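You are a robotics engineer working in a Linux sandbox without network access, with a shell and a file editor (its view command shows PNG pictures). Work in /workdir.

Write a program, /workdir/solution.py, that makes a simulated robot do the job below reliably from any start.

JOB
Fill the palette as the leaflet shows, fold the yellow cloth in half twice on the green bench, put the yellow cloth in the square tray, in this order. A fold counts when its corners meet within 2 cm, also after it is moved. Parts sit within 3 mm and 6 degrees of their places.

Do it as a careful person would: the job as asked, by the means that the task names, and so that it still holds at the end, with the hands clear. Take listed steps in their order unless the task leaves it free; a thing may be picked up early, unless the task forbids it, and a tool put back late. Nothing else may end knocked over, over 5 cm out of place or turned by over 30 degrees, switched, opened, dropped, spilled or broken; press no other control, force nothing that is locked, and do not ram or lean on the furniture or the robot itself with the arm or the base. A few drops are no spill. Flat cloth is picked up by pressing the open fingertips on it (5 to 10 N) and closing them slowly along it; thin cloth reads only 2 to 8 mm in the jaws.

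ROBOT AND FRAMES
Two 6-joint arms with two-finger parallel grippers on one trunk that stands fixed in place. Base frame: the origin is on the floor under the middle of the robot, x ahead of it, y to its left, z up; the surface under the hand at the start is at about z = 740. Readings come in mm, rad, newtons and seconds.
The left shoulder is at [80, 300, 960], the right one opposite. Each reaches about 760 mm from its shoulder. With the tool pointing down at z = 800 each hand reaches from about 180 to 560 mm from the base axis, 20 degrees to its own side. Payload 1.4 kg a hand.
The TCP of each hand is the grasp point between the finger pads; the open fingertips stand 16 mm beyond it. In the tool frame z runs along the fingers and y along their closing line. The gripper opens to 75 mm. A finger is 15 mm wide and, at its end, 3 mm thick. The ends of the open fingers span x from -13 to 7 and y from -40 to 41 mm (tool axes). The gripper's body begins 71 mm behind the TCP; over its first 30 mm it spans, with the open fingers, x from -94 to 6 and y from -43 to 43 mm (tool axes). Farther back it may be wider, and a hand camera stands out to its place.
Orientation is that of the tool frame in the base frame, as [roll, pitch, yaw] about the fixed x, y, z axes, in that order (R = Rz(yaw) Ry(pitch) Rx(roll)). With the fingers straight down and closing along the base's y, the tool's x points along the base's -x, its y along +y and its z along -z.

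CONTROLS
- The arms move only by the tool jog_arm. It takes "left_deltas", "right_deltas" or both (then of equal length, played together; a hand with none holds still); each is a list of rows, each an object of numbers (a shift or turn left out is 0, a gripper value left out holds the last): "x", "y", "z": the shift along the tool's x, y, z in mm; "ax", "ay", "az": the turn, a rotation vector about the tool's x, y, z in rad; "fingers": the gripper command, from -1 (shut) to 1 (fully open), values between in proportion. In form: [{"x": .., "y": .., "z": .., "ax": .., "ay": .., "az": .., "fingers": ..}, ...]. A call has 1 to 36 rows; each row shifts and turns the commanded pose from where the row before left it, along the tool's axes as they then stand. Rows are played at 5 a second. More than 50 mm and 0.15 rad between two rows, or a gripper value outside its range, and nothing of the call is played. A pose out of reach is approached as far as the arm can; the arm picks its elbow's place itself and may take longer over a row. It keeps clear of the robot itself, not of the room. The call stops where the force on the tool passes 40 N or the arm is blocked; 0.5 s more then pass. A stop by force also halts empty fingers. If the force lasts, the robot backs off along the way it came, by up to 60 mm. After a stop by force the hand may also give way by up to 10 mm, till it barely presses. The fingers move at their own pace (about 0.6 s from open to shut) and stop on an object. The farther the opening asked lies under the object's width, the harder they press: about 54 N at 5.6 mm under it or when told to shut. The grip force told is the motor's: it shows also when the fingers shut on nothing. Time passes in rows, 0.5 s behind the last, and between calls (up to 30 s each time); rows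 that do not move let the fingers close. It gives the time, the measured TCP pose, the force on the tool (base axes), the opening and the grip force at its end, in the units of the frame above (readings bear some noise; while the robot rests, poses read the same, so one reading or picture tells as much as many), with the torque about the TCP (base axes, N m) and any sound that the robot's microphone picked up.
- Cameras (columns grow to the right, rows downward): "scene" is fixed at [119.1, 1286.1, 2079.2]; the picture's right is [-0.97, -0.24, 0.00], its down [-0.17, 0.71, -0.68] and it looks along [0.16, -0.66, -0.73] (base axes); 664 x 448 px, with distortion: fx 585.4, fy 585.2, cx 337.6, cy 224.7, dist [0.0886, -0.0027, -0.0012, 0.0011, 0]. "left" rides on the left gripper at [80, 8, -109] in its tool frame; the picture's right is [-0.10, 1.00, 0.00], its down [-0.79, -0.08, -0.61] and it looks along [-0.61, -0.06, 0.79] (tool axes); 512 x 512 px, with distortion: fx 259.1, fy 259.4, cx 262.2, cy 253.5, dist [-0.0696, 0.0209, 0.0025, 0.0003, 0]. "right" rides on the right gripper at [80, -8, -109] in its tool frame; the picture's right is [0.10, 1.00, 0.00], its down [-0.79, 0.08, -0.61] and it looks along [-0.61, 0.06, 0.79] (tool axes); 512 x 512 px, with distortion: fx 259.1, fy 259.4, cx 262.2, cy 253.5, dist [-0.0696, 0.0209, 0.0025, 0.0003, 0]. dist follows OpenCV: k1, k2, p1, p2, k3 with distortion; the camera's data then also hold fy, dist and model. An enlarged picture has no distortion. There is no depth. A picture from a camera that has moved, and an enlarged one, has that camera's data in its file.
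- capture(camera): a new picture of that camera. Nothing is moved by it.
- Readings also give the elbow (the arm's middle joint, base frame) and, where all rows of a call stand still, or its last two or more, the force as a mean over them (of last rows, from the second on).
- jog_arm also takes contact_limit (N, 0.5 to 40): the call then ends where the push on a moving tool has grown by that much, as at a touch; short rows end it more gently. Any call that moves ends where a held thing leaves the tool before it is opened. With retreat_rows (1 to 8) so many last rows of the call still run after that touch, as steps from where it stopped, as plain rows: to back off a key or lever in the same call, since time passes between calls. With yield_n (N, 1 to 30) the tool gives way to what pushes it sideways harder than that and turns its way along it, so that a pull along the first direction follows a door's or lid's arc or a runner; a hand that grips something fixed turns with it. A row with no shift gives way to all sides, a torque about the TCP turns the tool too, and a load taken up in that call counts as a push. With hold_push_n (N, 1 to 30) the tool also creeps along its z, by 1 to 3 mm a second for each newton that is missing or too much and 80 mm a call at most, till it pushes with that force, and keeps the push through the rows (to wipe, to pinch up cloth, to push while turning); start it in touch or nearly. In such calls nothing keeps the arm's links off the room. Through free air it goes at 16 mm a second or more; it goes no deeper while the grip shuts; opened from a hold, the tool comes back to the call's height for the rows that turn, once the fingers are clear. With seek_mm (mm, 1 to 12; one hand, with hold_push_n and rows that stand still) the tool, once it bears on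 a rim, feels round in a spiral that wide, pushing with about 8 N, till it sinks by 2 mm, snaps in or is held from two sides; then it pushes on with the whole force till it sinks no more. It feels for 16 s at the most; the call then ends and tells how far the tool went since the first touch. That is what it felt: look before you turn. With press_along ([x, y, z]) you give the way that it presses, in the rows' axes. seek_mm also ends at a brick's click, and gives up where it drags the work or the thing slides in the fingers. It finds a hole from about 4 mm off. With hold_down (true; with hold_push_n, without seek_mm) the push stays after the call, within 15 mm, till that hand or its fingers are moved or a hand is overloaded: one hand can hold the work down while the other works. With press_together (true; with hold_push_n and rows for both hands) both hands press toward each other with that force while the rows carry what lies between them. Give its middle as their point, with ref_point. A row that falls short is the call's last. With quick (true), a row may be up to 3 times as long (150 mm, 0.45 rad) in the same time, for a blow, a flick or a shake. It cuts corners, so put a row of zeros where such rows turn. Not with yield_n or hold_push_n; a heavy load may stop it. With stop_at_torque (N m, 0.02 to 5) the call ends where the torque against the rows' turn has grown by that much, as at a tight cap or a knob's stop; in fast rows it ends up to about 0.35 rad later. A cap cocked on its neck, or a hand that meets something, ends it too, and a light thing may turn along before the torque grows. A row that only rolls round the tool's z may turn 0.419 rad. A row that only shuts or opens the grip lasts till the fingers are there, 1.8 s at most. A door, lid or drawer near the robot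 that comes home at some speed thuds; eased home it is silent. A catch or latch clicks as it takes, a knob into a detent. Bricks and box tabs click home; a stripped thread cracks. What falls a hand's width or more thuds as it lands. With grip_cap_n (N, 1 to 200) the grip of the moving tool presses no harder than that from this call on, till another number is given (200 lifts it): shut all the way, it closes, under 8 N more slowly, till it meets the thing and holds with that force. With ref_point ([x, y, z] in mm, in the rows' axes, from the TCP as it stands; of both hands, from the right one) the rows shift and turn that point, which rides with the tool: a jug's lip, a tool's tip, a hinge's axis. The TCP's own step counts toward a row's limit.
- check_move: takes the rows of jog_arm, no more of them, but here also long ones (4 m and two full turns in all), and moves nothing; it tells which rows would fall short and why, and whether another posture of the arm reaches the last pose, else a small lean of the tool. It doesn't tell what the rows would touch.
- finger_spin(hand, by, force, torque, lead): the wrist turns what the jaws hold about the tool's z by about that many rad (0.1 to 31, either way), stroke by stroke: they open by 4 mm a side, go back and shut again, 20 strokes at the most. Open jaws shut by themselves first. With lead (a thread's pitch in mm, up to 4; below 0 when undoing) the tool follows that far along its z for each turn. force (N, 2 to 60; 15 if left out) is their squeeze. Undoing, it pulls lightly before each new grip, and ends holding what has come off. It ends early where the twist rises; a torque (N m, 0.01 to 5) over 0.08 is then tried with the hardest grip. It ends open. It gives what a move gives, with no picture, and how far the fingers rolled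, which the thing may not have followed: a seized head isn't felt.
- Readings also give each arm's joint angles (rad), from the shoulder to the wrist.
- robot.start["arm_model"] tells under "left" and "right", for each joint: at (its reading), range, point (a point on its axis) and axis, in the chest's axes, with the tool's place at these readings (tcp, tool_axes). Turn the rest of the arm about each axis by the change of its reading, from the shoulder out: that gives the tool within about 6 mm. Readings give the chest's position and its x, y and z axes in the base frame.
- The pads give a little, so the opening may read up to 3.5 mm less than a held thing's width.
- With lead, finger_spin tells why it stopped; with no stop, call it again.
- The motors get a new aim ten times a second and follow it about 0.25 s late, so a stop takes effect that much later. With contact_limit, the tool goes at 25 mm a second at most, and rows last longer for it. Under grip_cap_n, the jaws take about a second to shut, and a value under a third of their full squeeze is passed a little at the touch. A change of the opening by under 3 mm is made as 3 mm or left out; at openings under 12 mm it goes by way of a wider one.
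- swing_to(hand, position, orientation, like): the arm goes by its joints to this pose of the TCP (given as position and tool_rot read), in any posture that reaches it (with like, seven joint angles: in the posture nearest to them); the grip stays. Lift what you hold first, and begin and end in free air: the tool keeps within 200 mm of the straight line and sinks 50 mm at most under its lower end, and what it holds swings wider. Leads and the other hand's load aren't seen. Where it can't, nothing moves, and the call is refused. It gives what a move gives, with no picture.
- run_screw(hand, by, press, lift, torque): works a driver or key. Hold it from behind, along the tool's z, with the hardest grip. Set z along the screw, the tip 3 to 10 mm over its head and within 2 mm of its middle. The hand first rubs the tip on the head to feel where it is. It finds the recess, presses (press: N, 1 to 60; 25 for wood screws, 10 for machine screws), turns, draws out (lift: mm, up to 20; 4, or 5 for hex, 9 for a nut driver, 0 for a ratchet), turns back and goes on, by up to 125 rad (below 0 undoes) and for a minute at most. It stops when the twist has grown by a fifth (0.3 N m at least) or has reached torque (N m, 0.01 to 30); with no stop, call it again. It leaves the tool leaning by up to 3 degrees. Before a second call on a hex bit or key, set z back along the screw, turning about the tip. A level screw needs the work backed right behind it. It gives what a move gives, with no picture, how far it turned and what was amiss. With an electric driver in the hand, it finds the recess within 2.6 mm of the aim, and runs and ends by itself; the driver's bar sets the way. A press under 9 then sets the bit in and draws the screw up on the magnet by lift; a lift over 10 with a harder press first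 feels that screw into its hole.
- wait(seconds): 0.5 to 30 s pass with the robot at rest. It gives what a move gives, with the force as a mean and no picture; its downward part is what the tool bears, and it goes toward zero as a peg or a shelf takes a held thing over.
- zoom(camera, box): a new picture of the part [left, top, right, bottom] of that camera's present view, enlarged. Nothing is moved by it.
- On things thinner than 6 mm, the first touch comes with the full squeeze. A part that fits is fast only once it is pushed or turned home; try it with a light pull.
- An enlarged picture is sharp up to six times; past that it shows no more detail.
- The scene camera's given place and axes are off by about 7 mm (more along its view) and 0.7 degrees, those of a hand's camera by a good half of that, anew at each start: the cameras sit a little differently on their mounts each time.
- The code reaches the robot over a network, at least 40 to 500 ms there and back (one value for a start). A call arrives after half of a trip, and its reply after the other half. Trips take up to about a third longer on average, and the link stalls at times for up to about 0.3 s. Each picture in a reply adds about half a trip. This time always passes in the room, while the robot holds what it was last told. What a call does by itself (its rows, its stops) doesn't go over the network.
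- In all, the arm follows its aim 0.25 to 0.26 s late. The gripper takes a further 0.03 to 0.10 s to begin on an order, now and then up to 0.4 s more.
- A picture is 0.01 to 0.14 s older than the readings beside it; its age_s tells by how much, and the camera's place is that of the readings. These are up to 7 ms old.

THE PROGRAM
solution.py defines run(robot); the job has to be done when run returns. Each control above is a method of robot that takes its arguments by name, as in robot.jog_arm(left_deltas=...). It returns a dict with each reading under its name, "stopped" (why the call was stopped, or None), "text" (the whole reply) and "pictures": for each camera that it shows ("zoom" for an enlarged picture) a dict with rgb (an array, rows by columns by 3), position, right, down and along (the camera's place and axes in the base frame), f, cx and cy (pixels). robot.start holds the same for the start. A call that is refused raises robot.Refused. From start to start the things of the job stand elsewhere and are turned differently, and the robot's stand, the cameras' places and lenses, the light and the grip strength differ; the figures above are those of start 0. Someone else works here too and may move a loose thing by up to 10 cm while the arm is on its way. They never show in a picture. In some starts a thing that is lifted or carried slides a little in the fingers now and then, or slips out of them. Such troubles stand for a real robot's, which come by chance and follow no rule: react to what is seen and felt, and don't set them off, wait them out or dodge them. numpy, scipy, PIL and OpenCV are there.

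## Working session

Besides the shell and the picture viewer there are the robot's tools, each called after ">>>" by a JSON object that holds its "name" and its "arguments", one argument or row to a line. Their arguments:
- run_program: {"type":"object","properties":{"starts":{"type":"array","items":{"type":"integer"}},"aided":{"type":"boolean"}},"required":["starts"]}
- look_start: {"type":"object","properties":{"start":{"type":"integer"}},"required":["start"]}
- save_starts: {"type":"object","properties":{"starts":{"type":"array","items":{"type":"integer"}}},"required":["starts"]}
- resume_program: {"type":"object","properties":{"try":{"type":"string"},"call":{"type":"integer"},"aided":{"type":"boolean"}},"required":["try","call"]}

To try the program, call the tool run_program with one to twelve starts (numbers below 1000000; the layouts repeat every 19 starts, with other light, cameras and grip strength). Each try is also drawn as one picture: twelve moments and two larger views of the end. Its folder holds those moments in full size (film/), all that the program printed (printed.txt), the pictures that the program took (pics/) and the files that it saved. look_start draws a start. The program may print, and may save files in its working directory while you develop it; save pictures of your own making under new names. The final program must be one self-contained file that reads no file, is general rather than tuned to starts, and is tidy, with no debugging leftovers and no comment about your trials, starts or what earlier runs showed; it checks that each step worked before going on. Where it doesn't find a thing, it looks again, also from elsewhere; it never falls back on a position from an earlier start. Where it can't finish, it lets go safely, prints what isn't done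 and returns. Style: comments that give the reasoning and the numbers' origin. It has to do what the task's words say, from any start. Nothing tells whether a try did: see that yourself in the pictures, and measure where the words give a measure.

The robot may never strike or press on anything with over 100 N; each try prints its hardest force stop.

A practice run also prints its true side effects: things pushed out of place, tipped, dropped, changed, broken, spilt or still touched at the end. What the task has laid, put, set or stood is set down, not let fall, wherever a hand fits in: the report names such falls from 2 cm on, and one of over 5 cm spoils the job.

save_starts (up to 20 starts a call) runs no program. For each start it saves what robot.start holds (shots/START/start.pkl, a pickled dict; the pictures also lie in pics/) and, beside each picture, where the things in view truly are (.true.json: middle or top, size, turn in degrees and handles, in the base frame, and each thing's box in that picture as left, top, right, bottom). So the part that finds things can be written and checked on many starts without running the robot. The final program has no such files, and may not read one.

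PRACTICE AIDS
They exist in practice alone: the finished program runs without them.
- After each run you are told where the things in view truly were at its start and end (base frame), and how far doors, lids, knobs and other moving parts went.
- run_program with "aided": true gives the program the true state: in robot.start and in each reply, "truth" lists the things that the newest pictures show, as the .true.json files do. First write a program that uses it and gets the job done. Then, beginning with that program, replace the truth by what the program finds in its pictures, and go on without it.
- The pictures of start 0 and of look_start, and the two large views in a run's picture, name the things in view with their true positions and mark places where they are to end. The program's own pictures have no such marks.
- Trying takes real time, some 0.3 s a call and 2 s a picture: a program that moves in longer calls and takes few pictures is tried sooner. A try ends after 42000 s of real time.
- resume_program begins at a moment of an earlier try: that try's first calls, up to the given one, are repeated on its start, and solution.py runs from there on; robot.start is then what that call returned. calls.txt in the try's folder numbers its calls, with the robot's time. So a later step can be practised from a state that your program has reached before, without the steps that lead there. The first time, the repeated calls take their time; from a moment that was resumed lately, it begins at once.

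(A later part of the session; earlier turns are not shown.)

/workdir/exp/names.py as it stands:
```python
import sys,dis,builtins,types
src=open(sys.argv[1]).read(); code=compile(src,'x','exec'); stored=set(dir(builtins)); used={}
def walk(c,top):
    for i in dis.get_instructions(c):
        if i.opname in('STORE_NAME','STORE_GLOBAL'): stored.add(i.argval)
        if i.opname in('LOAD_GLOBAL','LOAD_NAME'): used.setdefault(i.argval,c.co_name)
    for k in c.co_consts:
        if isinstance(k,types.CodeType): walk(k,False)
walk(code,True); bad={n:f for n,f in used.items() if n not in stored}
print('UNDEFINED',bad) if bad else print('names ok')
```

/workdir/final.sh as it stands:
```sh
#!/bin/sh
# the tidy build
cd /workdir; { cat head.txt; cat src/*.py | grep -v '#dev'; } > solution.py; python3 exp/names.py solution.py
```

```bash
cd /workdir && printf 'def run(robot):\n    print("clock check only")\n' > solution.py && head -3 runs/065_start112/calls.txt
```

```text
1 4.0 s jog_arm
2 4.8 s jog_arm
3 5.9 s wait
```

>>> {"name": "resume_program", "arguments": {
  "try": "065_start112",
  "call": 1
}}

```text
start 112: the program ran to its end; ended at 4 s after 0 calls; force stops 0; side effects: none; picture: runs/066_start112/film.png
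truly, at the start (base frame, mm): china palette middle [309.0, 359.0, 748.0], turned -91.0 degrees; yellow paint pan middle [580.0, 375.0, 749.0], turned -27.0 degrees; orange paint pan middle [412.0, 269.0, 758.0], turned -54.0 degrees; red paint pan middle [497.0, 315.0, 758.0], turned 63.0 degrees; purple paint pan middle [452.0, 475.0, 758.0], turned -3.0 degrees; blue paint pan middle [514.0, 245.0, 754.0], turned -35.0 degrees; green paint pan middle [430.0, 411.0, 758.0], turned 0.0 degrees; brown paint pan middle [518.0, 493.0, 758.0], turned 167.0 degrees; black paint pan middle [412.0, 319.0, 758.0], turned -81.0 degrees; yellow cloth middle [447.0, 95.0, 759.0], its own corners [[380.0, 107.0, 741.0], [446.0, 21.0, 741.0], [498.0, 16.0, 741.0], [501.0, 206.0, 755.0]], 24% lying open; green bench top [600.0, 300.0, 740.0], turned -90.0 degrees; square tray top [351.0, -249.0, 745.0], turned -79.0 degrees; pan board middle [465.0, 380.0, 744.0], turned -90.0 degrees; square tray middle [351.0, -249.0, 755.0], turned -79.0 degrees
truly, at the end (base frame, mm): china palette middle [309.0, 359.0, 748.0], turned -91.0 degrees; yellow paint pan middle [580.0, 375.0, 749.0], turned -27.0 degrees; orange paint pan middle [412.0, 269.0, 758.0], turned -54.0 degrees; red paint pan middle [497.0, 315.0, 758.0], turned 63.0 degrees; purple paint pan middle [452.0, 475.0, 758.0], turned -3.0 degrees; blue paint pan middle [514.0, 245.0, 754.0], turned -35.0 degrees; green paint pan middle [430.0, 411.0, 758.0], turned 0.0 degrees; brown paint pan middle [518.0, 493.0, 758.0], turned 167.0 degrees; black paint pan middle [412.0, 319.0, 758.0], turned -81.0 degrees; yellow cloth middle [447.0, 95.0, 759.0], its own corners [[380.0, 107.0, 741.0], [446.0, 21.0, 741.0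], [498.0, 16.0, 741.0], [501.0, 206.0, 755.0]], 24% lying open; green bench top [600.0, 300.0, 740.0], turned -90.0 degrees; square tray top [351.0, -249.0, 745.0], turned -79.0 degrees; pan board middle [465.0, 380.0, 744.0], turned -90.0 degrees; square tray middle [351.0, -249.0, 755.0], turned -79.0 degrees
clock check only
```

```bash
cd /workdir && ./final.sh && cmp solution.py final_066.py && echo restored
```

```text
names ok
restored
```

```bash
cd /workdir && for s in 112 113 114 115 116 117 118 119 120 121 122 123; do d=runs/065_start$s; n=$(wc -l < $d/calls.txt); p=$(ls $d/pics/*.png 2>/dev/null | wc -l); echo "$s calls $n pics $p last: $(tail -1 $d/calls.txt) | steps~ $(grep -cE 'Spreading|First fold, left|Second fold|In the tray|Looking again' $d/printed.txt) | $(stat -c %y $d/solution.py | cut -c12-19) -> $(stat -c %y $d/printed.txt | cut -c12-19) | $(tail -1 $d/printed.txt)"; done; ls -l --time-style=full-iso final_065.py | cut -c25-; grep -nE '#dev|TODO|debug|truth|open\(|pickle|start [0-9]' solution.py | head
```

```text
112 calls 829 pics 198 last: 829 1065.9 s jog_arm | steps~ 8 | 02:08:25 -> 02:43:25 | The job is done.
113 calls 3077 pics 597 last: 3077 4503.3 s jog_arm | steps~ 41 | 02:08:25 -> 05:10:00 | The job is done.
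114 calls 721 pics 177 last: 721 1078.5 s jog_arm | steps~ 5 | 02:09:14 -> 02:38:09 | The job is done.
115 calls 771 pics 182 last: 771 1371.1 s jog_arm | steps~ 5 | 02:09:13 -> 02:45:34 | The job is done.
116 calls 737 pics 171 last: 737 1034.1 s jog_arm | steps~ 6 | 02:09:10 -> 02:41:35 | The job is done.
117 calls 1234 pics 250 last: 1234 1704.4 s jog_arm | steps~ 12 | 02:09:07 -> 03:13:29 | The job is done.
118 calls 3293 pics 614 last: 3293 5057.0 s jog_arm | steps~ 55 | 02:08:26 -> 05:47:01 | Not done: fold the cloth twice, put the cloth in the tray.
119 calls 739 pics 176 last: 739 1027.3 s jog_arm | steps~ 5 | 02:09:13 -> 02:39:55 | The job is done.
120 calls 1279 pics 295 last: 1279 1957.2 s jog_arm | steps~ 12 | 02:08:26 -> 03:14:32 | The job is done.
121 calls 897 pics 206 last: 897 1174.6 s jog_arm | steps~ 8 | 02:09:11 -> 02:46:34 | The job is done.
122 calls 1094 pics 239 last: 1094 1418.8 s jog_arm | steps~ 12 | 02:08:23 -> 02:59:22 | The job is done.
123 calls 1978 pics 403 last: 1978 2665.1 s jog_arm | steps~ 21 | 02:08:24 -> 03:47:10 | The job is done.
 145072 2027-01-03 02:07:05.978116378 +0000 final_065.py
```

```bash
cd /workdir && for s in 112 113 114 115 116 117 118 119 120 121 122 123; do echo "== $s"; grep -vE 'Spreading|First fold|Second fold|In the tray|opened up|made anew|job is done' runs/065_start$s/printed.txt | cut -c1-110 | sort | uniq -c; done; cmp solution.py final_066.py && python3 -m py_compile solution.py && echo final in place
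```

```text
== 112
      1 Looking again: a pan isn't where it was.
      1 The black pan sits in its well.
      1 The blue pan sits in its well.
      1 The brown pan sits in its well.
      1 The green pan sits in its well.
      1 The orange pan sits in its well.
      1 The purple pan sits in its well.
      1 The red pan sits in its well.
      1 The yellow pan sits in its well.
== 113
      1 Looking again: the hand can't get at the cloth.
      1 The black pan sits in its well.
      1 The blue pan sits in its well.
      1 The brown pan sits in its well.
      1 The green pan sits in its well.
      1 The orange pan sits in its well.
      1 The purple pan sits in its well.
      1 The red pan sits in its well.
      1 The yellow pan sits in its well.
== 114
      1 The black pan sits in its well.
      1 The blue pan sits in its well.
      1 The brown pan sits in its well.
      1 The green pan sits in its well.
      1 The orange pan sits in its well.
      1 The purple pan sits in its well.
      1 The red pan sits in its well.
      1 The yellow pan sits in its well.
== 115
      1 The black pan sits in its well.
      1 The blue pan sits in its well.
      1 The brown pan sits in its well.
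      1 The green pan sits in its well.
      1 The orange pan sits in its well.
      1 The purple pan sits in its well.
      1 The red pan sits in its well.
      1 The yellow pan sits in its well.
== 116
      1 The black pan sits in its well.
      1 The blue pan sits in its well.
      1 The brown pan sits in its well.
      1 The green pan sits in its well.
      1 The orange pan sits in its well.
      1 The purple pan sits in its well.
      1 The red pan sits in its well.
      1 The yellow pan sits in its well.
== 117
      1 The black pan sits in its well.
      1 The blue pan sits in its well.
      1 The brown pan sits in its well.
      1 The green pan sits in its well.
      1 The orange pan sits in its well.
      1 The purple pan sits in its well.
      1 The red pan sits in its well.
      1 The yellow pan sits in its well.
== 118
      2 Looking again: the cloth isn't where it was.
      1 Not done: fold the cloth twice, put the cloth in the tray.
      1 Stopped: the cloth doesn't come to lie folded in the tray.
      1 The black pan sits in its well.
      1 The blue pan sits in its well.
      1 The brown pan sits in its well.
      1 The green pan sits in its well.
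      1 The orange pan sits in its well.
      1 The purple pan sits in its well.
      1 The red pan sits in its well.
      1 The yellow pan sits in its well.
== 119
      1 The black pan sits in its well.
      1 The blue pan sits in its well.
      1 The brown pan sits in its well.
      1 The green pan sits in its well.
      1 The orange pan sits in its well.
      1 The purple pan sits in its well.
      1 The red pan sits in its well.
      1 The yellow pan sits in its well.
== 120
      1 Looking again: a pan doesn't go into its well.
      1 The black pan sits in its well.
      1 The blue pan sits in its well.
      1 The brown pan sits in its well.
      1 The green pan sits in its well.
      1 The orange pan sits in its well.
      1 The purple pan sits in its well.
      1 The red pan sits in its well.
      1 The yellow pan sits in its well.
== 121
      1 The black pan sits in its well.
      1 The blue pan sits in its well.
      1 The brown pan sits in its well.
      1 The green pan sits in its well.
      1 The orange pan sits in its well.
      1 The purple pan sits in its well.
      1 The red pan sits in its well.
      1 The yellow pan sits in its well.
== 122
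      1 Looking again: the jaws don't catch the cloth.
      1 The black pan sits in its well.
      1 The blue pan sits in its well.
      1 The brown pan sits in its well.
      1 The green pan sits in its well.
      1 The orange pan sits in its well.
      1 The purple pan sits in its well.
      1 The red pan sits in its well.
      1 The yellow pan sits in its well.
== 123
      3 Looking again: a pan doesn't go into its well.
      1 The black pan sits in its well.
      1 The blue pan sits in its well.
      1 The brown pan sits in its well.
      1 The green pan sits in its well.
      1 The orange pan sits in its well.
      1 The purple pan sits in its well.
      1 The red pan sits in its well.
      1 The yellow pan sits in its well.
final in place
```

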